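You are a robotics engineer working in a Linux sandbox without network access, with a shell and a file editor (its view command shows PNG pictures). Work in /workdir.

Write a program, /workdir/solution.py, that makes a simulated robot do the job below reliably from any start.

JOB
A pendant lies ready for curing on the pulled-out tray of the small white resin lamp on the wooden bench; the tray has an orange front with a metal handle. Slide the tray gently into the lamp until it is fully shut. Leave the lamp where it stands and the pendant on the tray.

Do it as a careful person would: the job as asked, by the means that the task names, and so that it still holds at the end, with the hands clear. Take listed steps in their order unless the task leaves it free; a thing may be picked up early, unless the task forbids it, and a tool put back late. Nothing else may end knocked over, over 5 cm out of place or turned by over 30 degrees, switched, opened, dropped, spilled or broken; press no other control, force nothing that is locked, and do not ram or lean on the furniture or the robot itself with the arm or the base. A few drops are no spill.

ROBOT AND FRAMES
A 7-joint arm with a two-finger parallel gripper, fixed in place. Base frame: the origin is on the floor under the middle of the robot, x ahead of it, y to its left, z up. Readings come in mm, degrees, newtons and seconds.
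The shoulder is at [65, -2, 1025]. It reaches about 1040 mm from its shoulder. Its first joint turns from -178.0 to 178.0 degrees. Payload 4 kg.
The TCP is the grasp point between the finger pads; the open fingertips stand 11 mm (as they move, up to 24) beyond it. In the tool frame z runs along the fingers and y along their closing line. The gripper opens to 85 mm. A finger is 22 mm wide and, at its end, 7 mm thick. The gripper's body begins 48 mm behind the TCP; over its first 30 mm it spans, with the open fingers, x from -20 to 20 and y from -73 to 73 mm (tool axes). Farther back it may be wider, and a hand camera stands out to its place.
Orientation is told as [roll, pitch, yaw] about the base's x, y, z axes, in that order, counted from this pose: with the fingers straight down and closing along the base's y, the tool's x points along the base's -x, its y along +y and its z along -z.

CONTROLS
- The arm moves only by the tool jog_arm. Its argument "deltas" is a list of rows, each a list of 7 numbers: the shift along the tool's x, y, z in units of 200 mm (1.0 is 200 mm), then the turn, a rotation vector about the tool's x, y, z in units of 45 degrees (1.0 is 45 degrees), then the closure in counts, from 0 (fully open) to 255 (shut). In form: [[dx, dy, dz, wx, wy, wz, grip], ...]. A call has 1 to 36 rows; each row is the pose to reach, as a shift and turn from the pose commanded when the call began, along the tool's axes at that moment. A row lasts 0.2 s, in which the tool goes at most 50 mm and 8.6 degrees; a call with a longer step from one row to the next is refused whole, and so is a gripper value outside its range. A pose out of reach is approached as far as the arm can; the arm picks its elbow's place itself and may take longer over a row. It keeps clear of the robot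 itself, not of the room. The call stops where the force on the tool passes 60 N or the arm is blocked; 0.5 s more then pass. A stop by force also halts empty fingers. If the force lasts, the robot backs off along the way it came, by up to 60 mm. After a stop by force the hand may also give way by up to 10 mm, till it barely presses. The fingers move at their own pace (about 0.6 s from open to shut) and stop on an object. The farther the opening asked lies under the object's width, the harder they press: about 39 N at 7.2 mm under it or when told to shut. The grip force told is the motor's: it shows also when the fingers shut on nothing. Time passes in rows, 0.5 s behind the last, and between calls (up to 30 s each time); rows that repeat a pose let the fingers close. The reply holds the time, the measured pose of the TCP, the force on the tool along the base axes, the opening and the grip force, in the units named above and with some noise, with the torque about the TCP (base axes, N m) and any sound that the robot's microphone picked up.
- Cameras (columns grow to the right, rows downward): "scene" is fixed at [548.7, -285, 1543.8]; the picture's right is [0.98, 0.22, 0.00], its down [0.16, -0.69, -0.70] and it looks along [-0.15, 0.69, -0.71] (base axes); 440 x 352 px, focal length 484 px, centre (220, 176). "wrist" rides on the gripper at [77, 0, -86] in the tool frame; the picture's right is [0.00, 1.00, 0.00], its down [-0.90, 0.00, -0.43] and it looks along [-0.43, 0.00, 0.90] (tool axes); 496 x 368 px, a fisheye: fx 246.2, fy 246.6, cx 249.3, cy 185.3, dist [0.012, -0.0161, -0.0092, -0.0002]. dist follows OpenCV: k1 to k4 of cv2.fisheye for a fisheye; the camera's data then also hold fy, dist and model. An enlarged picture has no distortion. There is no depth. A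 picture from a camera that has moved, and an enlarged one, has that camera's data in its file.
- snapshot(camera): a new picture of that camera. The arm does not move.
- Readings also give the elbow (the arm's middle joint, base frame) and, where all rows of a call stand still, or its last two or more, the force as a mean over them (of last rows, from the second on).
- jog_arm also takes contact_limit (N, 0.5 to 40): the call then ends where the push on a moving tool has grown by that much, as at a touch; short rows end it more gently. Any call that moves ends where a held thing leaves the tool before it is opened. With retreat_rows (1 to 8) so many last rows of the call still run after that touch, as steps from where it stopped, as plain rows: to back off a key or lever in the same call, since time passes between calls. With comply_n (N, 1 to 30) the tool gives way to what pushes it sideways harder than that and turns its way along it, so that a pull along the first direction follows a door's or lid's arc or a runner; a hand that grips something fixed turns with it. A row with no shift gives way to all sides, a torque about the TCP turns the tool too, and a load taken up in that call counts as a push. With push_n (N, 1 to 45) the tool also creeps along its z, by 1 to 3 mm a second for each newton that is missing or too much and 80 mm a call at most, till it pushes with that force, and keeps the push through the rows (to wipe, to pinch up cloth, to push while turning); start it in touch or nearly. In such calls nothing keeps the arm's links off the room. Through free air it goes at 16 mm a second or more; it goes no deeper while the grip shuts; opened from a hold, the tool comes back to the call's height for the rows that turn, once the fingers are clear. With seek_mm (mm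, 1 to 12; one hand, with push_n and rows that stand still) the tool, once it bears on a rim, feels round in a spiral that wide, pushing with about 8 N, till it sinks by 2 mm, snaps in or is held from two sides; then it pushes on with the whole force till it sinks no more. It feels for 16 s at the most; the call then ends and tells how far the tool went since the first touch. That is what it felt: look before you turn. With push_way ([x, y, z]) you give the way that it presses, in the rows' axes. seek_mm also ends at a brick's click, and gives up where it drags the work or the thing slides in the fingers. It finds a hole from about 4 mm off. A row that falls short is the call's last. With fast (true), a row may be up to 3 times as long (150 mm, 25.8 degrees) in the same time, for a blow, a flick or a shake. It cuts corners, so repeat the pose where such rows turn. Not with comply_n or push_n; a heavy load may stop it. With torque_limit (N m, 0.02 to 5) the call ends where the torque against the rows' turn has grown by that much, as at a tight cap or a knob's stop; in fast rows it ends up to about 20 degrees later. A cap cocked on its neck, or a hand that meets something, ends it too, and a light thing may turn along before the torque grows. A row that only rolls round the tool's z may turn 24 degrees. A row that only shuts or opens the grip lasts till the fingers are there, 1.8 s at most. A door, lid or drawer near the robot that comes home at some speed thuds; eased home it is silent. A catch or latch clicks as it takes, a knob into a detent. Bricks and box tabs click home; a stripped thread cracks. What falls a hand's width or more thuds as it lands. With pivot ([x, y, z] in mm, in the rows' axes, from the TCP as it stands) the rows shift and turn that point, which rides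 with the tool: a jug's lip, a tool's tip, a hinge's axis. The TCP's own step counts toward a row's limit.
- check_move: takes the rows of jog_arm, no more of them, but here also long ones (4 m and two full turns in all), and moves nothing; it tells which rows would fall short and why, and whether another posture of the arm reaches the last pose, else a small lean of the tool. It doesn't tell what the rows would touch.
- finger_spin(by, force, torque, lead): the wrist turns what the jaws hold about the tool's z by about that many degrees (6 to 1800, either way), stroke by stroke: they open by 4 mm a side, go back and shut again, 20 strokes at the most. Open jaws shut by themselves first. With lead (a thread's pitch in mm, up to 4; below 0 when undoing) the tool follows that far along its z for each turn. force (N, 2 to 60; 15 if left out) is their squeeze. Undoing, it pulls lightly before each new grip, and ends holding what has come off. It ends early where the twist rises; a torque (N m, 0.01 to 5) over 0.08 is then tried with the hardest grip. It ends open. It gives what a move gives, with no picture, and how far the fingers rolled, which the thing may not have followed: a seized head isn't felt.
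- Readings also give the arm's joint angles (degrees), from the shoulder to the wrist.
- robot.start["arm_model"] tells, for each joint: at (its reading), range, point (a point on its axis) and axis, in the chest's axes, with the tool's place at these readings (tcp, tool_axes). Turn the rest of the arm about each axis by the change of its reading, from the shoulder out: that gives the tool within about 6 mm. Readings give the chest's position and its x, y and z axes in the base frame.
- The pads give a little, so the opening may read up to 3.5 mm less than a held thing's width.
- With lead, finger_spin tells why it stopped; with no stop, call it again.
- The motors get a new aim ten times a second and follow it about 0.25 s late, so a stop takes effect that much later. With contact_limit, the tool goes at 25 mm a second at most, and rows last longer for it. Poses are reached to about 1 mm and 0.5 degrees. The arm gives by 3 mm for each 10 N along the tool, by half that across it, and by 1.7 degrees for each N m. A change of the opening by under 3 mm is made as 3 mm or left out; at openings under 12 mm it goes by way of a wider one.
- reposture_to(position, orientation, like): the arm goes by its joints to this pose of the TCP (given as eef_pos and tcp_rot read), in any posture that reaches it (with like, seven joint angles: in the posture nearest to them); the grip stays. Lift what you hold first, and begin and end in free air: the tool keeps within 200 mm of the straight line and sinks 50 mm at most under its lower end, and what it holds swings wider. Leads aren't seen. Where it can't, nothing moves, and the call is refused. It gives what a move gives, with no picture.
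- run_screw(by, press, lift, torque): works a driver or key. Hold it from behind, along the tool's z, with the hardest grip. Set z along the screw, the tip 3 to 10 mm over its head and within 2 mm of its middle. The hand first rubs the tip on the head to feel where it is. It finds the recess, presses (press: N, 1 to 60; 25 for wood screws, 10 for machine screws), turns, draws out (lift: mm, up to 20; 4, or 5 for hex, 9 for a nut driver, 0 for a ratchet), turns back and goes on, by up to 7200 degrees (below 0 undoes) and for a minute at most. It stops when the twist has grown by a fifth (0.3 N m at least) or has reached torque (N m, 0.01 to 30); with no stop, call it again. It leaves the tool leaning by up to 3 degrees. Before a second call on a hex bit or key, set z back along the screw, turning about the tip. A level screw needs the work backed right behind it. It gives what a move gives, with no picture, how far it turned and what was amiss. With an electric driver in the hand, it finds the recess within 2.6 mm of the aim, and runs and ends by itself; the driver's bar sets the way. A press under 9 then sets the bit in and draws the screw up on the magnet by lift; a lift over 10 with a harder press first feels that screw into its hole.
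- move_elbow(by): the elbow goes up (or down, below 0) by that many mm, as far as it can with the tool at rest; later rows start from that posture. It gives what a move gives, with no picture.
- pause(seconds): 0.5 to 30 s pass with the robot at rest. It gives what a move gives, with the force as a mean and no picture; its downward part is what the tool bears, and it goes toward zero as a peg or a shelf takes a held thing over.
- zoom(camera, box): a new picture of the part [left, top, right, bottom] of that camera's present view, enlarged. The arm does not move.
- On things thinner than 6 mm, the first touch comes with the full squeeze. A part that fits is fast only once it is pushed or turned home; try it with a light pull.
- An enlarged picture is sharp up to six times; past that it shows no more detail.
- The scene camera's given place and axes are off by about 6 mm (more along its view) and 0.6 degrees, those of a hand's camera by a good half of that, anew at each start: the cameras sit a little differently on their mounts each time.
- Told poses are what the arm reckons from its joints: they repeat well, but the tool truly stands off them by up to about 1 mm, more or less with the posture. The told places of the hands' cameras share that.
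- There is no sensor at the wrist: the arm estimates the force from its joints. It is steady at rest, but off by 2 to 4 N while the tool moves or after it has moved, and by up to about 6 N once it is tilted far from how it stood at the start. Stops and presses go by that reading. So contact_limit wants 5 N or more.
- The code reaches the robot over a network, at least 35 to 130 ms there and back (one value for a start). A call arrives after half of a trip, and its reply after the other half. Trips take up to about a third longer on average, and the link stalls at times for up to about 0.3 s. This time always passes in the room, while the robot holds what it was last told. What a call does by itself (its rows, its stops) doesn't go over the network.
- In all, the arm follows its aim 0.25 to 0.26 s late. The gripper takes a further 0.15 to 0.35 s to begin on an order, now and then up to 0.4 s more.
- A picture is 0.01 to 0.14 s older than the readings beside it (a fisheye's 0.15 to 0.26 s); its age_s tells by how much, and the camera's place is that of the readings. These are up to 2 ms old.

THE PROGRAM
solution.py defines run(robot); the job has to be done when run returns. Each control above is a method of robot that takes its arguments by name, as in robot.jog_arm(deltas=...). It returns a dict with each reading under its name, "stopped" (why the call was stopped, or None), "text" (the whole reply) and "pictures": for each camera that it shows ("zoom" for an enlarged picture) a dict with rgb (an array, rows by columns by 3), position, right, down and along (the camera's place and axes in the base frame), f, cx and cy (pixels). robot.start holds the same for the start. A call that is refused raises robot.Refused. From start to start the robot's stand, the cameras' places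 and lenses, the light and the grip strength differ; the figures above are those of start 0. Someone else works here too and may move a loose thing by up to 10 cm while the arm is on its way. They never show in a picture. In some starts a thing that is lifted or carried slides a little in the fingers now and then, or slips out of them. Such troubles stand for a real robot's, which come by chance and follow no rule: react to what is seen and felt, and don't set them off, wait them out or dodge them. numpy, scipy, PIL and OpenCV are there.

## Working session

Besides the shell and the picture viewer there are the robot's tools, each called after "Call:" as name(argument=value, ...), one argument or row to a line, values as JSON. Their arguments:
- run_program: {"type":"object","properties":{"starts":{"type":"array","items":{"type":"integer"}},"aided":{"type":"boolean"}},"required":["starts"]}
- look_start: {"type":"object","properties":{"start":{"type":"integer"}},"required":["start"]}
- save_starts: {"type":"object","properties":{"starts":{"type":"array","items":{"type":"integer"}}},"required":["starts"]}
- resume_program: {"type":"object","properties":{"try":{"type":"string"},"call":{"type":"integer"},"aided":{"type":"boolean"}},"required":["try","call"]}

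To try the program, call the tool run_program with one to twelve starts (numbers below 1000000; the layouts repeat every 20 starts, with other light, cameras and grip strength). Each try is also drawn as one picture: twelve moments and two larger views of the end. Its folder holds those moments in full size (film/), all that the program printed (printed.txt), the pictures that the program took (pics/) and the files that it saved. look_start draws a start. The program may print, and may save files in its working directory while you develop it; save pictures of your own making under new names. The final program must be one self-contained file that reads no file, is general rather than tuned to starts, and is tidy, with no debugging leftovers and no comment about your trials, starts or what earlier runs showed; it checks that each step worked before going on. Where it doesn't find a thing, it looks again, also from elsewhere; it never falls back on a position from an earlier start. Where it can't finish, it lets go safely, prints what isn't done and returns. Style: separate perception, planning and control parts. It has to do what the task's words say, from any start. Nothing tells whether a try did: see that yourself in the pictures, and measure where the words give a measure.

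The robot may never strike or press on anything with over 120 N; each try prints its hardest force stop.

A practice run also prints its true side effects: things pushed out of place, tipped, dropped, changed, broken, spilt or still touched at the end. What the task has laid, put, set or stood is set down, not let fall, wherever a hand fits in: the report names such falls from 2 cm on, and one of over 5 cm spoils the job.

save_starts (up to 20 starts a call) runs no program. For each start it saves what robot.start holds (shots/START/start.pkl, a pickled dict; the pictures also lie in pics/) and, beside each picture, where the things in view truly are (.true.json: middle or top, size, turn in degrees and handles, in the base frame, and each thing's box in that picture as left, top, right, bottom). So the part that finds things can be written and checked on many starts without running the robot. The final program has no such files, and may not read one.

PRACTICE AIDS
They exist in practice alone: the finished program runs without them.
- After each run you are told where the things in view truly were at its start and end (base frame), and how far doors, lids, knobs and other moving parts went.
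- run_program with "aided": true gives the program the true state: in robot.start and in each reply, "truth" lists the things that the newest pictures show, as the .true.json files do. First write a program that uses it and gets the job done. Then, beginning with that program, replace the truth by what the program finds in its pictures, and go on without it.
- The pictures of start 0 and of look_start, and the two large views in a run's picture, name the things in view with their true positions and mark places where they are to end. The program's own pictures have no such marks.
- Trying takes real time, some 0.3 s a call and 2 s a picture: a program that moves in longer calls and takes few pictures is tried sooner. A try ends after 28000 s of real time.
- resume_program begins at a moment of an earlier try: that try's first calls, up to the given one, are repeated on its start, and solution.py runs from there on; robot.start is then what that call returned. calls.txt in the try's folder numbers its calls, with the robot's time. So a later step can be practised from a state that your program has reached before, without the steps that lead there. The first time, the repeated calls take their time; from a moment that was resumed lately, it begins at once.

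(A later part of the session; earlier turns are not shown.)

Call:
run_program(
  starts=[5,14,19,7],
)

```text
start 5: the program ran to its end; ended at 71 s after 38 calls; force stops 0; side effects: none; picture: runs/007_start5/film.png
truly, at the start (base frame, mm): resin lamp drawer middle [604.0, 202.0, 901.0], slid to 135.0 (shut 0.0, open 135.0); jewellery polisher lid middle [366.0, -267.0, 1056.0], turned to -0.0 degrees (shut 0.0, open 105.0); polisher bowl middle [366.0, -272.0, 1015.0], turned -135.0 degrees; jewellery polisher felt disc middle [368.0, -269.0, 988.0], turned to -0.0 degrees (shut 0.0, open 360.0); jewellery polisher start button middle [262.0, -234.0, 987.0], slid to -0.0 (shut 0.0, open 3.0); jewellery polisher middle [354.0, -255.0, 966.0], turned -135.0 degrees; jewellery polisher plug middle [523.0, -424.0, 955.0], turned -135.0 degrees; resin pendant middle [526.0, 17.0, 883.0], turned -45.0 degrees; jewellery polisher cord middle [480.0, -373.0, 892.0]; polishing cloth middle [634.0, -176.0, 881.0], its own corners [[533.0, -173.0, 881.0], [628.0, -272.0, 881.0], [731.0, -181.0, 881.0], [635.0, -81.0, 881.0]], 100% lying open; resin lamp start button middle [651.0, 70.0, 982.0], slid to -0.0 (shut 0.0, open 3.0); bangle middle [205.0, -361.0, 883.0], turned -45.0 degrees; bangle middle [141.0, -297.0, 883.0], turned -45.0 degrees; resin lamp middle [725.0, 81.0, 927.0], turned -135.0 degrees
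truly, at the end (base frame, mm): resin lamp drawer middle [699.0, 107.0, 901.0], slid to 0.0 (shut 0.0, open 135.0); resin lamp start button middle [651.0, 70.0, 982.0], slid to -0.0 (shut 0.0, open 3.0); resin lamp middle [726.0, 81.0, 927.0], turned -135.0 degrees; resin pendant middle [526.0, 17.0, 883.0], turned -45.0 degrees; top left findings chest drawer middle [677.0, 82.0, 743.0], slid to 0.0 (shut 0.0, open 325.0); resin lamp plug middle [876.0, -70.0, 955.0], turned -135.0 degrees; polishing cloth middle [634.0, -176.0, 881.0], its own corners [[533.0, -173.0, 881.0], [628.0, -272.0, 881.0], [731.0, -181.0, 881.0], [635.0, -81.0, 881.0]], 100% lying open
truly, parts that move: resin lamp drawer slides from 0 (shut) to 135 (open) mm: 135 at the start, -0 to 135 on the way, 0 at the end; jewellery polisher lid turns from 0 (shut) to 105 (open) degrees: -0 at the start, -0 to -0 on the way, -0 at the end; jewellery polisher felt disc turns from 0 (shut) to 360 (open) degrees: -0 at the start, -0 to -0 on the way, -0 at the end; jewellery polisher start button slides from 0 (shut) to 3 (open) mm: -0 at the start, -0 to -0 on the way, -0 at the end; resin lamp start button slides from 0 (shut) to 3 (open) mm: -0 at the start, -0 to -0 on the way, -0 at the end; top left findings chest drawer slides from 0 (shut) to 325 (open) mm: 0 at the start, 0 to 0 on the way, 0 at the end; second left findings chest drawer slides from 0 (shut) to 325 (open) mm: 0 at the start, 0 to 0 on the way, 0 at the end
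The tray is shut; the lamp is seen within 1 mm of where it stood.

start 14: the program ran to its end; ended at 61 s after 39 calls; force stops 0; side effects: none; picture: runs/007_start14/film.png
truly, at the start (base frame, mm): resin lamp drawer middle [604.0, 202.0, 901.0], slid to 135.0 (shut 0.0, open 135.0)
truly, at the end (base frame, mm): resin lamp drawer middle [699.0, 107.0, 901.0], slid to 0.0 (shut 0.0, open 135.0); resin lamp start button middle [651.0, 70.0, 982.0], slid to -0.0 (shut 0.0, open 3.0); resin lamp middle [726.0, 81.0, 927.0], turned -135.0 degrees; resin pendant middle [526.0, 17.0, 883.0], turned -45.0 degrees; top left findings chest drawer middle [677.0, 82.0, 743.0], slid to 0.0 (shut 0.0, open 325.0); resin lamp plug middle [876.0, -70.0, 955.0], turned -135.0 degrees; polishing cloth middle [634.0, -176.0, 881.0], its own corners [[533.0, -172.0, 881.0], [628.0, -272.0, 881.0], [731.0, -181.0, 881.0], [635.0, -81.0, 881.0]], 100% lying open
truly, parts that move: resin lamp drawer slides from 0 (shut) to 135 (open) mm: 135 at the start, -0 to 135 on the way, 0 at the end; resin lamp start button slides from 0 (shut) to 3 (open) mm: -0 at the start, -0 to -0 on the way, -0 at the end; jewellery polisher lid turns from 0 (shut) to 105 (open) degrees: -0 at the start, -0 to -0 on the way, -0 at the end; jewellery polisher felt disc turns from 0 (shut) to 360 (open) degrees: -0 at the start, -0 to -0 on the way, -0 at the end; top left findings chest drawer slides from 0 (shut) to 325 (open) mm: 0 at the start, 0 to 0 on the way, 0 at the end; second left findings chest drawer slides from 0 (shut) to 325 (open) mm: 0 at the start, 0 to 0 on the way, 0 at the end
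The tray is shut; the lamp is seen within 1 mm of where it stood.

start 19: the program ran to its end; ended at 64 s after 38 calls; force stops 0; side effects: none; picture: runs/007_start19/film.png
truly, at the start (base frame, mm): resin lamp drawer middle [604.0, 202.0, 901.0], slid to 135.0 (shut 0.0, open 135.0); resin lamp start button middle [651.0, 70.0, 982.0], slid to -0.0 (shut 0.0, open 3.0); resin pendant middle [622.0, 189.0, 897.0], turned -45.0 degrees; resin pendant middle [526.0, 17.0, 883.0], turned -45.0 degrees; resin lamp middle [725.0, 81.0, 927.0], turned -135.0 degrees
truly, at the end (base frame, mm): resin lamp drawer middle [699.0, 107.0, 901.0], slid to 0.0 (shut 0.0, open 135.0); resin lamp start button middle [651.0, 70.0, 982.0], slid to -0.0 (shut 0.0, open 3.0); resin lamp middle [725.0, 81.0, 927.0], turned -135.0 degrees; resin pendant middle [717.0, 94.0, 897.0], turned -45.0 degrees; resin pendant middle [526.0, 17.0, 883.0], turned -45.0 degrees; top left findings chest drawer middle [677.0, 82.0, 743.0], slid to 0.0 (shut 0.0, open 325.0); resin lamp plug middle [876.0, -70.0, 955.0], turned -135.0 degrees; polishing cloth middle [634.0, -176.0, 881.0], its own corners [[533.0, -172.0, 881.0], [628.0, -272.0, 881.0], [731.0, -181.0, 881.0], [635.0, -81.0, 881.0]], 100% lying open
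truly, parts that move: resin lamp drawer slides from 0 (shut) to 135 (open) mm: 135 at the start, -0 to 135 on the way, 0 at the end; resin lamp start button slides from 0 (shut) to 3 (open) mm: -0 at the start, -0 to -0 on the way, -0 at the end; top left findings chest drawer slides from 0 (shut) to 325 (open) mm: 0 at the start, 0 to 0 on the way, 0 at the end; second left findings chest drawer slides from 0 (shut) to 325 (open) mm: 0 at the start, 0 to 0 on the way, 0 at the end
The tray is shut; the lamp is seen within 1 mm of where it stood.

start 7: the program ran to its end; ended at 72 s after 38 calls; force stops 0; side effects: none; picture: runs/007_start7/film.png
truly, at the start (base frame, mm): resin lamp drawer middle [639.0, 238.0, 901.0], slid to 135.0 (shut 0.0, open 135.0); jewellery polisher lid middle [401.0, -232.0, 1056.0], turned to -0.0 degrees (shut 0.0, open 105.0); polisher bowl middle [401.0, -237.0, 1015.0], turned -135.0 degrees; jewellery polisher felt disc middle [404.0, -234.0, 988.0], turned to 0.0 degrees (shut 0.0, open 360.0); jewellery polisher middle [390.0, -220.0, 966.0], turned -135.0 degrees; jewellery polisher start button middle [298.0, -199.0, 987.0], slid to -0.0 (shut 0.0, open 3.0); jewellery polisher plug middle [558.0, -388.0, 955.0], turned -135.0 degrees; jewellery polisher cord middle [515.0, -338.0, 892.0]; polishing cloth middle [669.0, -141.0, 881.0], its own corners [[568.0, -137.0, 881.0], [663.0, -237.0, 881.0], [766.0, -146.0, 881.0], [671.0, -46.0, 881.0]], 100% lying open; bangle middle [240.0, -325.0, 883.0], turned -45.0 degrees; resin pendant middle [561.0, 52.0, 883.0], turned -45.0 degrees; bangle middle [177.0, -262.0, 883.0], turned -45.0 degrees; water beaker middle [297.0, -509.0, 935.0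], turned -45.0 degrees; resin lamp start button middle [687.0, 105.0, 982.0], slid to -0.0 (shut 0.0, open 3.0)
truly, at the end (base frame, mm): resin lamp drawer middle [735.0, 142.0, 901.0], slid to 0.0 (shut 0.0, open 135.0); resin lamp start button middle [687.0, 105.0, 982.0], slid to -0.0 (shut 0.0, open 3.0); resin lamp middle [761.0, 116.0, 927.0], turned -135.0 degrees; resin pendant middle [561.0, 52.0, 883.0], turned -45.0 degrees; top left findings chest drawer middle [712.0, 117.0, 743.0], slid to 0.0 (shut 0.0, open 325.0); resin lamp plug middle [912.0, -35.0, 955.0], turned -135.0 degrees; polishing cloth middle [669.0, -141.0, 881.0], its own corners [[568.0, -137.0, 881.0], [663.0, -237.0, 881.0], [766.0, -146.0, 881.0], [671.0, -46.0, 881.0]], 100% lying open
truly, parts that move: resin lamp drawer slides from 0 (shut) to 135 (open) mm: 135 at the start, -0 to 135 on the way, 0 at the end; jewellery polisher lid turns from 0 (shut) to 105 (open) degrees: -0 at the start, -0 to -0 on the way, -0 at the end; jewellery polisher felt disc turns from 0 (shut) to 360 (open) degrees: 0 at the start, 0 to 0 on the way, 0 at the end; jewellery polisher start button slides from 0 (shut) to 3 (open) mm: -0 at the start, -0 to -0 on the way, -0 at the end; resin lamp start button slides from 0 (shut) to 3 (open) mm: -0 at the start, -0 to -0 on the way, -0 at the end; top left findings chest drawer slides from 0 (shut) to 325 (open) mm: 0 at the start, 0 to 0 on the way, 0 at the end; second left findings chest drawer slides from 0 (shut) to 325 (open) mm: 0 at the start, 0 to 0 on the way, 0 at the end
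The tray is shut; the lamp is seen within 1 mm of where it stood.
```

```bash
cd /workdir; cut -c1-190 runs/007_start7/log.txt; grep -hE 'MEAS|PLACE|heard|stopped|reach' runs/007_start{5,14,19}/log.txt | cut -c1-200
```

```text
jog 5 None 1.6 [464.1, -195.0, 1199.7] [0.0, -0.1, 0.0] [0.6, 2.0, -1.1] 85.1 [-2.7, 22.6, 43.1, 54.0, -16.1, 108.3, -141.7] None []
rep 0 None 17.2 [437.7, 196.9, 1236.1] [-0.2, -24.8, -7.8] [0.4, 2.4, -0.4] 85.1 [44.1, 3.1, 3.8, 73.6, 18.2, 86.5, 133.3] None []
jog 9 None 20.8 [619.9, 261.9, 1115.6] [0.4, -19.9, -44.5] [0.6, 1.3, -0.5] 85.1 [37.6, 41.7, 9.8, 35.9, 12.7, 97.0, 107.2] None []
MEAS ([701.0, 177.7, 878.9], -44.24, 134.77, [1.0, 1.0, 0.95])
jog 7 None 24.4 [549.3, 324.7, 982.2] [0.0, -20.1, -44.4] [-0.4, 3.0, -1.0] 85.1 [49.2, 39.8, 10.9, 64.3, 13.5, 75.1, 91.3] None []
PLACE True [0.5  0.5  0.82 0.94]
jog 3 None 27.4 [549.4, 324.5, 982.4] [0.1, -20.0, -44.4] [-0.4, 3.1, -1.0] 0.0 [49.2, 39.7, 10.9, 64.4, 13.5, 75.1, 91.4] None []
jog 7 8.0 30.8 [549.0, 325.4, 917.3] [0.0, -20.0, -44.4] [0.4, 3.5, -0.8] 0.0 [49.2, 42.9, 10.3, 70.8, 14.2, 66.0, 88.2] None []
jog 36 6.0 38.5 [651.8, 226.6, 919.2] [0.0, -20.0, -43.9] [-0.1, 2.5, -0.2] 0.0 [35.0, 45.7, 10.3, 64.8, 12.9, 64.2, 102.9] None []
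jog 3 None 39.7 [633.6, 243.8, 919.0] [0.0, -20.0, -44.4] [1.2, 3.0, 0.8] 0.0 [37.5, 45.0, 10.5, 66.3, 13.2, 64.4, 99.9] None []
jog 3 None 40.8 [633.5, 244.7, 983.3] [0.1, -19.9, -44.4] [-0.3, 1.5, -0.5] 0.0 [36.8, 42.2, 9.6, 59.4, 13.3, 73.6, 102.4] None []
jog 3 None 42.8 [633.4, 244.7, 982.8] [-0.3, -20.1, -44.3] [0.1, 2.7, -0.5] 85.1 [37.0, 42.4, 9.6, 59.1, 13.4, 74.1, 102.4] None []
jog 4 None 44.1 [675.8, 201.5, 1060.7] [-0.1, -20.0, -44.3] [0.2, 3.2, -0.9] 85.1 [29.9, 44.0, 8.7, 41.5, 12.5, 87.3, 111.9] None []
MEAS ([700.4, 177.3, 878.5], -44.3, 17.63, [1.0, 0.82, 0.79])
jog 4 None 47.1 [633.7, 244.1, 984.4] [-0.1, -20.2, -44.3] [-0.2, 0.6, -0.3] 85.1 [37.3, 42.2, 10.3, 59.3, 13.1, 73.9, 102.6] None []
PLACE True [0.5  0.49 0.67 0.67]
jog 3 None 50.1 [633.6, 244.5, 984.6] [-0.1, -20.1, -44.3] [0.2, 0.8, 0.2] 0.0 [37.2, 42.2, 10.3, 59.2, 13.0, 73.9, 102.7] None []
jog 7 8.0 53.4 [634.0, 244.5, 918.3] [0.2, -19.9, -44.0] [0.5, 1.7, -0.8] 0.0 [37.1, 44.9, 9.6, 66.5, 13.7, 64.1, 100.0] None []
jog 9 6.0 55.7 [657.5, 220.4, 919.3] [0.1, -19.8, -44.5] [1.0, 2.1, 0.0] 0.0 [33.5, 46.1, 9.2, 63.9, 13.4, 64.7, 102.8] None []
jog 35 8.0 63.3 [664.7, 214.5, 919.4] [0.0, -20.0, -44.1] [-3.9, 4.8, 0.2] 0.0 [32.7, 46.6, 9.0, 63.0, 13.6, 64.8, 103.9] None []
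jog 3 None 64.4 [647.7, 230.9, 919.4] [0.1, -20.2, -44.2] [-0.7, 1.9, 0.2] 0.0 [35.1, 45.5, 9.2, 65.1, 14.1, 64.4, 101.3] None []
jog 3 None 65.6 [647.9, 230.9, 984.7] [0.1, -20.1, -44.2] [0.0, 2.0, -1.0] 0.0 [35.1, 42.8, 10.0, 58.1, 12.8, 73.6, 104.7] None []
jog 3 None 67.5 [648.0, 230.9, 984.6] [0.1, -20.1, -44.2] [0.1, 2.0, -0.6] 85.1 [35.1, 42.8, 10.0, 58.0, 12.8, 73.6, 104.7] None []
jog 4 None 68.9 [683.2, 193.2, 1051.0] [0.1, -20.0, -44.2] [0.4, 1.9, -0.5] 85.1 [29.1, 44.4, 9.2, 42.7, 12.0, 85.4, 112.8] None []
MEAS ([700.4, 177.2, 878.5], -44.23, 0.28, [1.0, 0.76, 0.95])
jog 3 None 71.6 [646.2, 229.5, 1106.0] [-0.1, -20.0, -44.5] [1.2, 2.5, -1.2] 85.1 [33.5, 42.9, 9.2, 35.4, 12.8, 95.5, 110.4] None []
MEAS ([667.5, 143.9, 879.5], -44.9, 134.7, [1.0, 1.0, 0.95])
PLACE True [0.49 0.79 0.6  0.93]
MEAS ([667.7, 143.5, 879.6], -44.94, 19.06, [1.0, 0.84, 0.81])
PLACE True [0.42 0.64 0.56 0.64]
MEAS ([667.8, 143.5, 879.1], -44.91, 0.11, [1.0, 0.85, 0.94])
MEAS ([668.6, 136.4, 876.1], -45.06, 134.77, [1.0, 1.0, 0.95])
PLACE True [0.5  0.5  0.81 0.9 ]
MEAS ([668.9, 136.1, 875.7], -45.11, 13.5, [1.0, 0.76, 0.81])
PLACE True [0.44 0.42 0.73 0.88]
MEAS ([668.7, 136.2, 875.6], -45.05, 0.21, [1.0, 0.76, 0.94])
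MEAS ([661.1, 139.1, 883.5], -45.26, 134.89, [1.0, 1.0, 0.95])
PLACE True [0.89 0.58 0.85 0.96]
MEAS ([661.7, 139.2, 883.3], -45.13, 17.09, [1.0, 0.79, 0.81])
PLACE True [1.   0.58 0.83 0.93]
MEAS ([661.7, 139.4, 883.5], -44.99, -0.06, [1.0, 0.74, 0.95])
```

View /workdir/runs/007_start7/film.png

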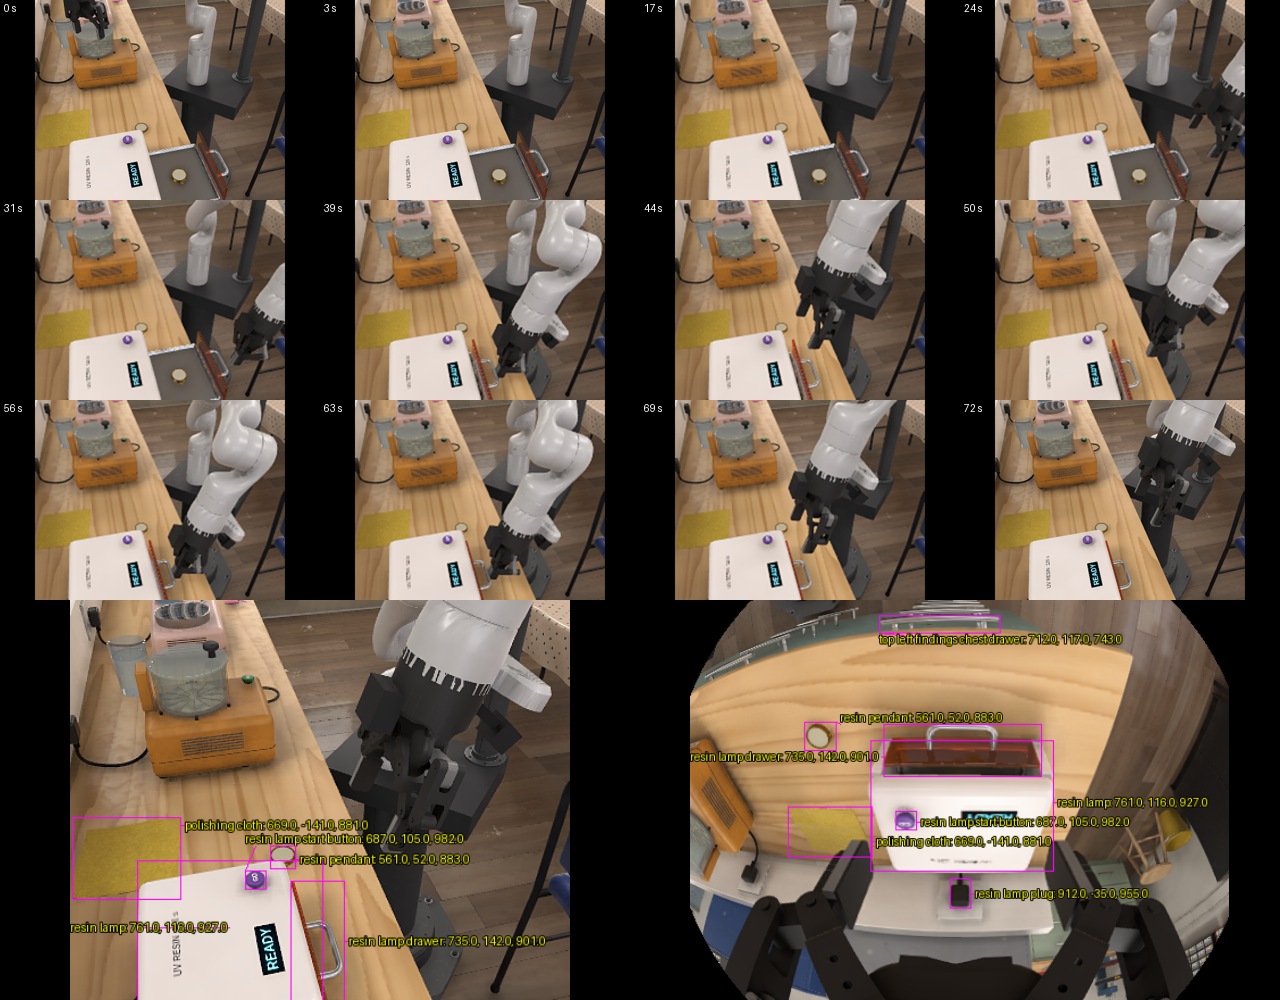

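```bash
cd /workdir && wc -l dev/clean.py && cat dev/clean.py
```

```text
638 dev/clean.py
"""Slide the tray of the resin lamp shut, gently and without shifting the lamp.

The lamp slides on the bench under a few newtons, which is less than the arm can feel, so the
end of the tray's way is found by sight: a first stroke stops well short, the hand camera
measures the gap that is left, and a second stroke creeps just that much farther.

Lengths are in mm, angles in degrees. The lamp's frame has its origin on the bench under the
middle of the lamp's front face; x points into the lamp, y to the left of that and z up.
"""
from dataclasses import dataclass, replace
from itertools import combinations, product

import cv2
import numpy as np
from scipy.ndimage import gaussian_filter1d, map_coordinates
from scipy.optimize import least_squares
from scipy.spatial.transform import Rotation

UP = np.array([0.0, 0.0, 1.0])


class Trouble(Exception):
    """The job cannot be carried on."""


def unit(vectors):
    return vectors / np.linalg.norm(vectors, axis=-1, keepdims=True)


def wrap(angle):
    return (angle + 180.0) % 360.0 - 180.0


def bearing(vector):
    return np.degrees(np.arctan2(vector[1], vector[0]))


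def level(heading):
    return np.array([np.cos(np.radians(heading)), np.sin(np.radians(heading)), 0.0])


# ------------------------------------------------------------------------------------------
# The lamp's shape
# ------------------------------------------------------------------------------------------

@dataclass(frozen=True)
class Box:
    """A part of the lamp. Weighted by tint, its colour is brighter than what lies round it."""
    low: tuple
    high: tuple
    rounding: float
    tint: tuple
    slides: bool = False

    @property
    def corners(self):
        return np.array(list(product(*zip(self.low, self.high))))


DISPLAY = Box((29.7, 0.3, 95.1), (50.4, 59.5, 95.3), 0.0, (-1.0, 0.0, 0.0))
HOOD = Box((0.0, -98.9, 65.9), (167.8, 98.9, 95.1), 10.6, (0.0, 0.0, 1.0))
FRONT = Box((-7.5, -84.1, 10.4), (-1.5, 84.1, 61.1), 1.0, (1.0, -1.3, 0.0), slides=True)
BUTTON, BUTTON_RADIUS = np.array([40.0, -60.0, 101.0]), 11.0
HANDLE, HANDLE_RADIUS = np.array([-35.0, 0.0, 35.0]), 3.5
TRAY_FLOOR, TRAY_HALF_WIDTH, TRAY_TRAVEL = 14.0, 60.0, 135.0


@dataclass(frozen=True)
class Lamp:
    """Where the lamp stands, and how far its tray is out."""
    origin: np.ndarray
    yaw: float
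    gap: float = TRAY_TRAVEL

    @property
    def axes(self):
        return np.column_stack([level(self.yaw), level(self.yaw + 90.0), UP])

    @property
    def inward(self):
        return level(self.yaw)

    def to_base(self, points, slides=False):
        return self.origin + np.asarray(points) @ self.axes.T - slides * self.gap * self.inward

    def is_near(self, other, distance, angle):
        return (np.linalg.norm(self.origin - other.origin) < distance
                and abs(wrap(self.yaw - other.yaw)) < angle)


# ------------------------------------------------------------------------------------------
# Perception
# ------------------------------------------------------------------------------------------

class View:
    """A picture with its camera, pinhole or fisheye."""

    def __init__(self, picture):
        self.rgb = np.asarray(picture["rgb"], np.float32)
        self.size = np.array(self.rgb.shape[1::-1])
        self.position = np.asarray(picture["position"], float)
        self.axes = np.column_stack([picture[name] for name in ("right", "down", "along")])
        self.focal = np.array([picture["f"], picture.get("fy", picture["f"])], float)
        self.centre = np.array([picture["cx"], picture["cy"]], float) - 0.5
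        self.dist = picture["dist"] if picture.get("model") == "fisheye" else None

    def _bend(self, angle):
        return angle * (1 + sum(k * angle ** (2 * i + 2) for i, k in enumerate(self.dist)))

    def project(self, points, skew=(0.0, 0.0, 0.0)):
        """Pixels of base-frame points; skew is a small turn of the camera on its mount."""
        axes = self.axes @ Rotation.from_rotvec(skew, degrees=True).as_matrix()
        local = (np.atleast_2d(points) - self.position) @ axes
        if self.dist is None:
            plane = local[:, :2] / np.maximum(local[:, 2:], 1e-3)
        else:
            radius = np.maximum(np.linalg.norm(local[:, :2], axis=1, keepdims=True), 1e-9)
            plane = local[:, :2] / radius * self._bend(np.arctan2(radius, local[:, 2:]))
        return self.centre + self.focal * plane

    def ray(self, pixel):
        plane = (np.asarray(pixel, float) - self.centre) / self.focal
        if self.dist is not None:
            radius = max(np.linalg.norm(plane), 1e-9)
            angles = np.linspace(0.0, 1.4, 200)
            plane = plane / radius * np.tan(np.interp(radius, self._bend(angles), angles))
        return self.axes @ unit(np.append(plane, 1.0))

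    def shows(self, pixels):
        return np.all((pixels >= 1) & (pixels <= self.size - 2), axis=-1)

    def channels(self):
        return np.moveaxis(cv2.GaussianBlur(self.rgb, (0, 0), 0.8), 2, 0)

    def box_round(self, points, margin=14):
        pixels = self.project(points)
        low = np.clip(pixels.min(axis=0) - margin, 0, self.size - 2 * margin)
        high = np.clip(pixels.max(axis=0) + margin, 2 * margin, self.size)
        return [int(value) for value in (*low, *high)]


def sample(image, pixels):
    return map_coordinates(image, [pixels[..., 1], pixels[..., 0]], order=1, mode="nearest")


def closing(image, size):
    return cv2.morphologyEx(image, cv2.MORPH_CLOSE, np.ones((size, size), np.uint8))


def blobs(mask, smallest, marked=None):
    """Centres and areas of a mask's patches; with marked, of those that hold some such pixels."""
    count, labels, stats, centres = cv2.connectedComponentsWithStats(mask)
    areas = stats[:, cv2.CC_STAT_AREA]
    marks = areas if marked is None else np.bincount(labels.ravel(), marked.ravel(), count)
    return [(centres[i], areas[i]) for i in range(1, count)
            if areas[i] >= smallest and marks[i] > 0.08 * areas[i]]


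def mark_candidates(view):
    """Patches that may be the purple button, and ones that may be the cyan-lettered display."""
    red, green, blue = view.channels()
    purple = (blue - green > 18) & (red - green > 6) & (blue > red)
    cyan = np.minimum(green, blue) > 1.12 * red + 8
    ground = closing(np.minimum(red, blue), 55)
    display = ((red < 0.62 * ground) | cyan) & (ground > 80)
    return (blobs(closing(purple.astype(np.uint8), 5), 12),
            blobs(closing(display.astype(np.uint8), 3), 30, cyan))


def lamp_from_marks(view, button_pixel, display_pixel):
    """The upright lamp whose button and display lie on the rays through these pixels."""
    span = DISPLAY.corners.mean(axis=0) - BUTTON
    rays = [view.ray(button_pixel), view.ray(display_pixel)]
    if max(ray[2] for ray in rays) > -0.2:
        return None
    to_button, to_display = (ray / -ray[2] for ray in rays)
    spread, offset = (to_display - to_button)[:2], -span[2] * to_display[:2]
    terms = [spread @ spread, 2 * spread @ offset, offset @ offset - span[:2] @ span[:2]]
    drop = max(np.roots(terms).real, default=0.0)
    if drop < 50.0:
        return None
    lamp = Lamp(np.zeros(3), wrap(bearing(drop * spread + offset) - bearing(span)))
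    return replace(lamp, origin=view.position + drop * to_button - lamp.to_base(BUTTON))


def find_lamp(view):
    """The lamp's rough pose, from a button and a display of fitting sizes on a white hood."""
    hood_points = [(x, y, HOOD.high[2]) for x in (18, 70, 95) for y in (-75, -25, 25, 75)]
    channels = view.channels()
    best, least_misfit = None, 1.0
    for (button, button_area), (display, display_area) in product(*mark_candidates(view)):
        lamp = lamp_from_marks(view, button, display)
        if lamp is None:
            continue
        corners = view.project(lamp.to_base(DISPLAY.corners)).astype(np.float32)
        radius = BUTTON_RADIUS * view.focal[0] / np.linalg.norm(lamp.to_base(BUTTON) - view.position)
        expected = np.array([np.pi * radius ** 2, cv2.contourArea(cv2.convexHull(corners))])
        misfit = np.abs(np.log([button_area, display_area] / np.maximum(expected, 1.0))) @ [0.5, 1.0]
        pixels = view.project(lamp.to_base(hood_points))
        colours = np.array([sample(channel, pixels) for channel in channels])
        white = colours.min(axis=0) > np.maximum(0.7 * colours.max(axis=0), 80)
        if white.mean() >= 0.7 and misfit < least_misfit:
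            best, least_misfit = lamp, misfit
    return best


def outline(box, lamp, view):
    """The edges of a part's silhouette: points, outward directions and run, in the lamp's frame."""
    eye = (view.position - lamp.to_base(np.zeros(3), box.slides)) @ lamp.axes
    core = np.array([np.add(box.low, box.rounding), np.subtract(box.high, box.rounding)])
    edges = []
    for faces, sides in product(combinations(range(3), 2), product((0, 1), repeat=2)):
        axis = 3 - sum(faces)
        length = core[1, axis] - core[0, axis]
        corner, normal = core[0].copy(), np.zeros(3)
        for face, side in zip(faces, sides):
            corner[face], normal[face] = core[side, face], 2 * side - 1
        faces_in_sight = np.sum((eye - corner) * normal > box.rounding)
        if faces_in_sight != 1 or length < 8:
            continue
        along = np.eye(3)[axis]
        places = length * np.linspace(0.08, 0.92, int(np.clip(length / 4, 8, 30)))
        points = corner + np.outer(places, along)
        outward = unit(np.cross(along, points - eye))
        outward *= np.sign(outward @ normal)[:, None]
        edges.append((points + box.rounding * outward, outward, along))
    return edges


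def trace(view, lamp, box, reach, skew):
    """Outline points of a part, each with the nearby edge pixel, its normal and whether it is clear."""
    image = view.rgb @ np.float32(box.tint)
    traced = []
    for points, outward, along in outline(box, lamp, view):
        pixels, ahead, outside = (view.project(lamp.to_base(points + shift, box.slides), skew)
                                  for shift in (0.0, along, outward))
        normals = unit(ahead - pixels)[:, ::-1] * [1, -1]
        scale = np.sum((outside - pixels) * normals, axis=1)
        normals *= np.sign(scale)[:, None]
        half = max(2.0, reach * np.abs(scale).mean())
        steps = np.arange(-half - 3, half + 3, 0.25)
        profiles = sample(image, pixels[:, None] + steps[:, None] * normals[:, None])
        falls = -4 * gaussian_filter1d(profiles, 3.0, axis=1, order=1, mode="nearest")
        nearby = np.argmax(falls * np.exp(-0.5 * (steps / half) ** 2), axis=1)
        falls[np.abs(np.arange(len(steps)) - nearby[:, None]) > 3] = 0.0
        offsets = steps[np.argmax(falls, axis=1)]
        clear = view.shows(pixels) & (falls.max(axis=1) > 4.0) & (np.abs(offsets) < half)
        traced.append((points, pixels + offsets[:, None] * normals, normals, clear))
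    return [np.concatenate(column) for column in zip(*traced)]


def fit_parts(view, lamp, parts):
    """The lamp fitted to the parts' edges, and the share of each outline that bears the fit out."""
    def lamp_of(state):
        return Lamp(state[:3].copy(), state[3], state[4])

    def misses(state, box, points, pixels, normals, clear):
        modelled = view.project(lamp_of(state).to_base(points[clear], box.slides), state[5:])
        return np.sum((modelled - pixels[clear]) * normals[clear], axis=1)

    def residuals(state, traces):
        priors = [0.01 * (state[4] - lamp.gap), *(3.0 * state[5:])]
        return np.concatenate([priors, *(misses(state, *traced) for traced in traces)])

    state = np.array([*lamp.origin, lamp.yaw, lamp.gap, 0.0, 0.0, 0.0])
    for reach, softness in ((6.0, 2.0), (4.0, 1.0), (2.0, 0.5), (1.5, 0.4)):
        traces = [(box, *trace(view, lamp_of(state), box, reach, state[5:])) for box in parts]
        state = least_squares(residuals, state, loss="cauchy", f_scale=softness, args=(traces,)).x
    support = [np.sum(np.abs(misses(state, *traced)) < 1.0) / len(traced[1]) for traced in traces]
    return lamp_of(state), support


def orangeness(view):
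    red, green, _ = view.channels()
    return np.clip(5.0 * (red - green) / (red + 10.0) - 1.3, 0.0, 1.0)


def front_contrast(view, orange, lamp, slack):
    """For each edge of the tray's front: how much more orange it is just inside than outside."""
    contrasts = []
    for points, outward, _ in outline(FRONT, lamp, view):
        inside, outside = (view.project(lamp.to_base(points + shift * outward, slides=True))
                           for shift in (-slack, slack))
        contrasts.append(np.mean((sample(orange, inside) - sample(orange, outside)) * view.shows(inside)))
    return contrasts


def measure_lamp(view, rough):
    """The lamp's exact pose and the tray's gap; None if the picture does not bear them out."""
    lamp, _ = fit_parts(view, rough, (DISPLAY, HOOD))
    orange = orangeness(view)
    lamp = max((replace(lamp, gap=gap) for gap in np.arange(-9.0, TRAY_TRAVEL + 15.0, 1.5)),
               key=lambda trial: sum(front_contrast(view, orange, trial, 2.5)))
    lamp, support = fit_parts(view, lamp, (DISPLAY, HOOD, FRONT))
    if np.all(np.greater(support, (0.7, 0.45, 0.55))) and -2.0 < lamp.gap < TRAY_TRAVEL + 8.0:
        return lamp
    return None


def front_is_in_place(view, lamp):
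    """Whether the tray's front is where it was measured. Glare may wash out one of its edges."""
    return np.sum(np.greater(front_contrast(view, orangeness(view), lamp, 6.0), 0.3)) >= 3


def pendant_is_on_tray(view, lamp):
    """Whether some gold shows on the part of the tray's floor that is out of the lamp."""
    spots = product(np.arange(25.0 - lamp.gap, 0.0), np.arange(-TRAY_HALF_WIDTH, TRAY_HALF_WIDTH))
    points = np.array([(x, y, TRAY_FLOOR) for x, y in spots]).reshape(-1, 3)
    pixels = view.project(lamp.to_base(points))
    red, green, blue = (sample(channel, pixels) for channel in view.channels())
    return np.sum(np.minimum(red, green) > 1.2 * blue + 12) > 60


# ------------------------------------------------------------------------------------------
# Planning
# ------------------------------------------------------------------------------------------

FINGERS_DOWN = np.diag([-1.0, 1.0, -1.0])
FINGER_HALF_SIZE = np.array([11.0, 7.0])    # of the shut fingers, along the tool's x and y
PUSH_HEIGHT = 4.0                           # of the TCP over the handle's bar
STAND_OFF = 25.0                            # between fingers and handle, before and after a stroke
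HOVER_HEIGHT = 65.0                         # over the line of the stroke
FIRST_GAP = 18.0                            # that the first stroke leaves; covers the camera's error
CREEP_LENGTH = 11.0                         # the slow end of the closing stroke
SEATING = 1.8                               # aimed past the stop; the arm's give takes it up
SHUT_GAP = 0.6                              # what a shut tray may measure


@dataclass(frozen=True)
class Pose:
    position: np.ndarray
    axes: np.ndarray

    def shifted(self, shift):
        return Pose(self.position + shift, self.axes)


@dataclass(frozen=True)
class Stroke:
    """A push along the tray's runners; one that is meant to end at the stop closes."""
    start: Pose
    end: Pose
    inward: np.ndarray
    closes: bool


def hand_axes(heading, tilt):
    """Fingers down and leaning by tilt toward the heading, the camera behind them."""
    return Rotation.from_euler("xyz", [0.0, -tilt, heading], degrees=True).as_matrix() @ FINGERS_DOWN


class Planner:
    """Chooses poses for looking and pushing that the arm can take with its elbow up."""

    def __init__(self, start):
        joints = np.array(start["arm_model"]["point"])
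        shoulder, elbow, wrist = joints[1], joints[3], joints[5]
        self.shoulder = np.array(start["chest position"]) + shoulder
        self.span = 0.975 * (np.linalg.norm(elbow - shoulder) + np.linalg.norm(wrist - elbow))
        self.hand_length = np.linalg.norm(start["arm_model"]["tcp"] - wrist)
        self.travel_height = self.shoulder[2] + 175.0
        tool, camera = pose_of(start), View(start["pictures"]["wrist"])
        self.camera_place = (camera.position - tool.position) @ tool.axes
        # Things are framed somewhat above the picture's middle, clear of the fingers.
        self.sight_line = unit(camera.axes @ [0.0, -0.14, 1.0]) @ tool.axes

    def _wrist(self, pose):
        return pose.position - self.hand_length * pose.axes[:, 2] - self.shoulder

    def posture(self, pose):
        """Joint angles near the elbow-up posture of a pose."""
        swing = bearing(self._wrist(pose))
        return [swing, 20.0, 0.0, 65.0, 0.0, 80.0, wrap(180.0 - swing + bearing(-pose.axes[:, 0]))]

    def can_reach(self, pose):
        return 300.0 < np.linalg.norm(self._wrist(pose)) < self.span and abs(self.posture(pose)[6]) < 165.0

    def _aimed(self, target, distance, axes):
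        return Pose(target - axes @ (distance * self.sight_line + self.camera_place), axes)

    def survey_poses(self, hint):
        """High poses that look over the space before the robot, first toward the hint."""
        headings = [0.0, 40.0, -40.0, 80.0, -80.0]
        if hint is not None:
            headings.insert(0, bearing(hint.origin - self.shoulder))
        return [self._aimed(self.shoulder + 600.0 * level(heading) - 75.0 * UP, 450.0,
                            hand_axes(heading - 25.0, 25.0)) for heading in headings]

    def _hands(self, lamp):
        """Ways to hold the hand: square to the tray first, then ones that spare the arm's reach."""
        side = 1.0 if wrap(bearing(lamp.origin - self.shoulder) - lamp.yaw) > 0 else -1.0
        return [hand_axes(lamp.yaw + side * swing, tilt)
                for swing, tilt in ((0, 20), (20, 25), (0, 32), (40, 35), (-25, 25))]

    def view_poses(self, lamp):
        """Poses from which the hand camera sees the hood and the tray's front."""
        target, distance = lamp.to_base([-lamp.gap / 3.0, 0.0, 65.0]), 205.0 + 0.63 * lamp.gap
        poses = [self._aimed(target, distance, axes) for axes in self._hands(lamp)]
        return [pose for pose in poses if self.can_reach(pose)]

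    @staticmethod
    def _touching(lamp, axes):
        """The pose in which the side of the shut fingers touches the middle of the handle."""
        normal = unit(np.cross(axes[:, 2], lamp.axes[:, 1]))
        apart = FINGER_HALF_SIZE @ np.abs(normal @ axes[:, :2]) + HANDLE_RADIUS
        behind = (apart + PUSH_HEIGHT * normal[2]) / (normal @ lamp.inward)
        return Pose(lamp.to_base(HANDLE, slides=True) + PUSH_HEIGHT * UP - behind * lamp.inward, axes)

    def first_stroke(self, lamp):
        """A stroke planned by sight alone, which therefore stays short of the stop."""
        for axes in self._hands(lamp):
            touch = self._touching(lamp, axes)
            start, short, home = (touch.shifted(way * lamp.inward)
                                  for way in (-STAND_OFF, lamp.gap - FIRST_GAP, lamp.gap))
            if all(self.can_reach(pose.shifted(rise * UP))
                   for pose in (start, home) for rise in (0.0, HOVER_HEIGHT)):
                return Stroke(start, short, lamp.inward, closes=False)
        raise Trouble("the tray's handle is out of reach")

    def closing_stroke(self, lamp, deepest):
        """From where the fingers have been already, the stop is at least the measured gap away."""
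        touch = self._touching(lamp, deepest.axes)
        ahead = max(0.0, (deepest.position - touch.position) @ lamp.inward)
        return Stroke(deepest.shifted(-(STAND_OFF + ahead) * lamp.inward),
                      deepest.shifted((lamp.gap + SEATING) * lamp.inward), lamp.inward, closes=True)


# ------------------------------------------------------------------------------------------
# Control
# ------------------------------------------------------------------------------------------

OPEN, SHUT = 0, 255
ROW_TIME, MOST_ROWS = 0.2, 36
FREE_SPEED, NEAR_SPEED, PUSH_SPEED, CREEP_SPEED = 130.0, 50.0, 20.0, 1.6    # mm/s
TURN_SPEED = 25.0                                                           # degrees/s
TOUCH_FORCE, PUSH_FORCE = 8.0, 6.0                                          # N


def pose_of(reading):
    turn = Rotation.from_euler("xyz", reading["tcp_rot"], degrees=True)
    return Pose(np.array(reading["eef_pos"], float), turn.as_matrix() @ FINGERS_DOWN)


class Arm:
    """The robot's controls, in base-frame poses."""

    def __init__(self, robot):
        self.robot = robot
        self.reading = robot.start
        self.grip = OPEN

    @property
    def pose(self):
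        return pose_of(self.reading)

    def _way_to(self, goal):
        here = self.pose
        turn = Rotation.from_matrix(here.axes.T @ goal.axes).as_rotvec(degrees=True)
        return (goal.position - here.position) @ here.axes, turn

    def _arrived(self, goal):
        shift, turn = self._way_to(goal)
        return not self.reading["stopped"] and np.linalg.norm(shift) < 6.0 and np.linalg.norm(turn) < 3.0

    def _jog(self, shift, turn, shares, **options):
        rows = [[*(share * shift / 200.0).tolist(), *(share * turn / 45.0).tolist(), self.grip]
                for share in shares]
        self.reading = self.robot.jog_arm(deltas=rows, **options)

    def move(self, goal, speed=FREE_SPEED, force=None):
        """Go straight to a pose; tells whether it got there. With force, a touch ends the move."""
        shift, turn = self._way_to(goal)
        seconds = max(np.linalg.norm(shift) / speed, np.linalg.norm(turn) / TURN_SPEED, ROW_TIME)
        calls = int(np.ceil(seconds / ROW_TIME / MOST_ROWS))
        rows = int(np.ceil(seconds / ROW_TIME / calls))
        shares = np.arange(1, rows + 1) / rows
        if speed > PUSH_SPEED:
            shares = shares ** 2 * (3.0 - 2.0 * shares)
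        for remaining in range(calls, 0, -1):
            shift, turn = self._way_to(goal)
            self._jog(shift, turn, shares / remaining, **({"contact_limit": force} if force else {}))
            if self.reading["stopped"]:
                break
        return self._arrived(goal)

    def reposture(self, goal, joints):
        """Go to a pose by the joints, through free air; tells whether it got there."""
        angles = Rotation.from_matrix(goal.axes @ FINGERS_DOWN).as_euler("xyz", degrees=True)
        try:
            self.reading = self.robot.reposture_to(position=goal.position.tolist(),
                                                   orientation=angles.tolist(),
                                                   like=[float(angle) for angle in joints])
        except self.robot.Refused:
            return False
        return self._arrived(goal)

    def travel(self, goal, joints):
        """Go straight if the wrist need not unwind on the way, else by the joints."""
        if abs(joints[6] - self.reading["joint angles"][6]) < 90.0:
            return self.move(goal)
        return self.reposture(goal, joints)

    def rise_to(self, height):
        """Go straight up, as far toward the height as the arm can."""
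        if self.pose.position[2] < height:
            self.move(self.pose.shifted((height - self.pose.position[2]) * UP))

    def set_grip(self, grip):
        """Open or shut the empty fingers; tells whether they got there."""
        self.grip = grip
        self._jog(np.zeros(3), np.zeros(3), [0.0] * 3)
        width = self.reading["grip_width"]
        return width < 5.0 if grip == SHUT else width > 75.0

    def look(self, camera):
        self.reading = self.robot.pause(seconds=0.5)
        return View(self.robot.snapshot(camera=camera)["pictures"][camera])

    def zoom(self, camera, box):
        return View(self.robot.zoom(camera=camera, box=box)["pictures"]["zoom"])


# ------------------------------------------------------------------------------------------
# The job
# ------------------------------------------------------------------------------------------

MOST_STROKES = 7


class Job:
    def __init__(self, robot):
        self.arm = Arm(robot)
        self.planner = Planner(robot.start)
        self.pendant_seen = False

    def search(self):
        """Find the lamp roughly, from a safe height."""
        self.arm.rise_to(self.planner.travel_height)
        hint = find_lamp(self.arm.look("scene"))
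        for pose in self.planner.survey_poses(hint):
            if self.arm.reposture(pose, self.planner.posture(pose)):
                lamp = find_lamp(self.arm.look("wrist")) or find_lamp(self.arm.look("scene"))
                if lamp is not None:
                    return lamp
        raise Trouble("the lamp was not found")

    def measure_from_here(self):
        """The lamp as the hand camera sees it now: roughly and exactly, either may be None."""
        wide = self.arm.look("wrist")
        rough = find_lamp(wide)
        if rough is None:
            return None, None
        corners = np.vstack([rough.to_base(box.corners, box.slides) for box in (HOOD, FRONT)])
        close = self.arm.zoom("wrist", wide.box_round(corners))
        lamp = measure_lamp(close, rough)
        if lamp is not None and not self.pendant_seen:
            self.pendant_seen = pendant_is_on_tray(close, lamp)
        return rough, lamp

    def measure(self, expected):
        """Measure lamp and tray from close by; failing that, from other sides or after a new search."""
        for attempt in range(6):
            poses = self.planner.view_poses(expected)
            if not poses:
                raise Trouble("the lamp is out of reach")
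            pose = poses[attempt % len(poses)]
            arrived = self.arm.travel(pose, self.planner.posture(pose))
            rough, lamp = self.measure_from_here() if arrived else (None, None)
            if lamp is not None:
                return lamp
            expected = rough or self.search()
        raise Trouble("the tray could not be made out")

    def hover(self, lamp, stroke):
        """Go over the stroke's start; tells whether the tray is still where it was measured."""
        pose = stroke.start.shifted(HOVER_HEIGHT * UP)
        if not self.arm.travel(pose, self.planner.posture(pose)):
            raise Trouble("the hand could not be brought before the tray")
        return front_is_in_place(self.arm.look("wrist"), lamp)

    def push(self, stroke):
        """Make the stroke and lift the hand clear. Gives the deepest pose, None if it never began."""
        arm = self.arm
        try:
            if not (arm.set_grip(SHUT) and arm.move(stroke.start, NEAR_SPEED, TOUCH_FORCE)):
                return None
            if not stroke.closes:
                arm.move(stroke.end, PUSH_SPEED, PUSH_FORCE)
            elif arm.move(stroke.end.shifted(-CREEP_LENGTH * stroke.inward), PUSH_SPEED, PUSH_FORCE):
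                arm.move(stroke.end, CREEP_SPEED, TOUCH_FORCE)
            deepest = Pose(arm.pose.position, stroke.end.axes)
            arm.move(deepest.shifted(-STAND_OFF * stroke.inward), NEAR_SPEED)
            return deepest
        finally:
            arm.rise_to(stroke.start.position[2] + HOVER_HEIGHT)
            arm.set_grip(OPEN)

    def shut_tray(self):
        """Push and measure in turn until the tray is seen to be shut."""
        first = lamp = self.measure(self.search())
        deepest = None
        for _ in range(MOST_STROKES):
            if lamp.gap < SHUT_GAP:
                break
            if deepest is None:
                stroke = self.planner.first_stroke(lamp)
            else:
                stroke = self.planner.closing_stroke(lamp, deepest)
            expected = lamp
            if self.hover(lamp, stroke):
                deepest = self.push(stroke)
                if deepest is not None:
                    pushed = (deepest.position - stroke.start.position) @ stroke.inward - STAND_OFF
                    expected = replace(lamp, gap=np.clip(lamp.gap - pushed, 0.0, lamp.gap))
            before, lamp = lamp, self.measure(expected)
            if not lamp.is_near(before, 8.0, 3.0):
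                deepest = None
        if lamp.gap >= SHUT_GAP:
            raise Trouble(f"the tray is still {lamp.gap:.1f} mm open")
        return np.linalg.norm((lamp.origin - first.origin)[:2])

    def withdraw(self):
        """Draw the hand back along its fingers, away from the lamp."""
        here = self.arm.pose
        if here.position[2] < self.planner.travel_height - 60.0:
            self.arm.move(here.shifted(-70.0 * here.axes[:, 2] + 30.0 * here.axes[:, 0]))


def run(robot):
    job = Job(robot)
    try:
        shift = job.shut_tray()
        print(f"The tray is shut; the lamp is seen within {np.ceil(shift):.0f} mm of where it stood.")
        if not job.pendant_seen:
            print("Not confirmed: the pendant was not made out on the tray.")
    except (Trouble, robot.Refused) as trouble:
        print(f"Not done: the tray is not known to be shut ({trouble}).")
    job.withdraw()
```

```bash
cd /workdir && cat dev/logwrap.txt; cat dev/t3.py; ls runs shots
```

```text
_run = run
_log = open("log.txt", "w")
class _R:
    def __init__(s, r): s._r = r; s.start = r.start; s.Refused = r.Refused
    def __getattr__(s, n):
        def f(**k):
            o = getattr(s._r, n)(**k)
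            if n in ("jog_arm", "reposture_to"):
                print(n[:3], len(k.get("deltas", [])), k.get("contact_limit"), o["t"], o["eef_pos"], o["tcp_rot"], o["contact_force"], o["grip_width"], o["joint angles"], o["stopped"], [l for l in o["text"].split("\n") if "heard" in l or "out of reach" in l], file=_log, flush=True)
            return o
        return f
_m = measure_lamp
def measure_lamp(v, r):
    l = _m(v, r); print("MEAS", l and (np.round(l.origin, 1).tolist(), round(float(l.yaw), 2), round(float(l.gap), 2), np.round(fit_parts(v, l, (DISPLAY, HOOD, FRONT))[1], 2).tolist()), file=_log, flush=True); return l
_f = front_is_in_place
def front_is_in_place(v, l):
    r = _f(v, l); print("PLACE", r, np.round(front_contrast(v, orangeness(v), l, 6.0), 2), file=_log, flush=True); return r
def run(robot): _run(_R(robot))
import sys,glob,pickle,json,time; sys.path.insert(0,'.')
from solution import *
import solution as S
def truth(T):
    d=[t for t in T if t['name']=='resin lamp drawer'][0]
    u=np.array([1,-1,0])/2**.5
    o=(np.array(d['centre'])+np.array(d['handles'][0])+u*84.3)/2+u*(d['now']-49.3); o[2]=880
    return Lamp(o,-45.,d['now'])
def e(l,T): return l and '%d,%d,%d/%d'%(*np.round(l.origin-T.origin),round(l.yaw+45))
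if __name__=='__main__':
  for s in range(20):
    d=pickle.load(open(f'shots/{s}/start.pkl','rb')); T=truth(json.load(open(f'shots/{s}/pics/000_scene.true.json'))['things'])
    print(s,[e(find_lamp(View(d['pictures'][c])),T) for c in ['scene','wrist']],end='; ')
  print()
  for f in sorted(glob.glob('runs/005_*/data.pkl')):
    D=pickle.load(open(f,'rb')); r=[]
    r=[e(find_lamp(View(D[k]['pic'])),truth(D[k]['truth'])) for k in ['survey','open_f']]
    for k in ['open','open_side','near','shut']:
        v=View(D[k]['pic']); T=truth(D[k]['truth']); l=find_lamp(View(D['open_f']['pic']) if k=='open' else v); t=time.time(); l=measure_lamp(v,l); t=time.time()-t
        r.append(l and (e(l,T),round(float(l.gap-T.gap),2),' '.join('%.2f'%x for x in fit_parts(v,l,(DISPLAY,HOOD,FRONT))[1]),int(pendant_is_on_tray(v,l))))
    print(f[9:16],*r,round(t,1))
runs:
002_start1
003_start2
004_start2
005_start0
005_start1
005_start10
005_start12
005_start15
005_start16
005_start3
005_start4
005_start7
005_start8
006_start0
006_start15
007_start14
007_start19
007_start5
007_start7

shots:
0
1
10
11
12
13
14
15
16
17
18
19
2
3
4
5
6
7
8
9
```

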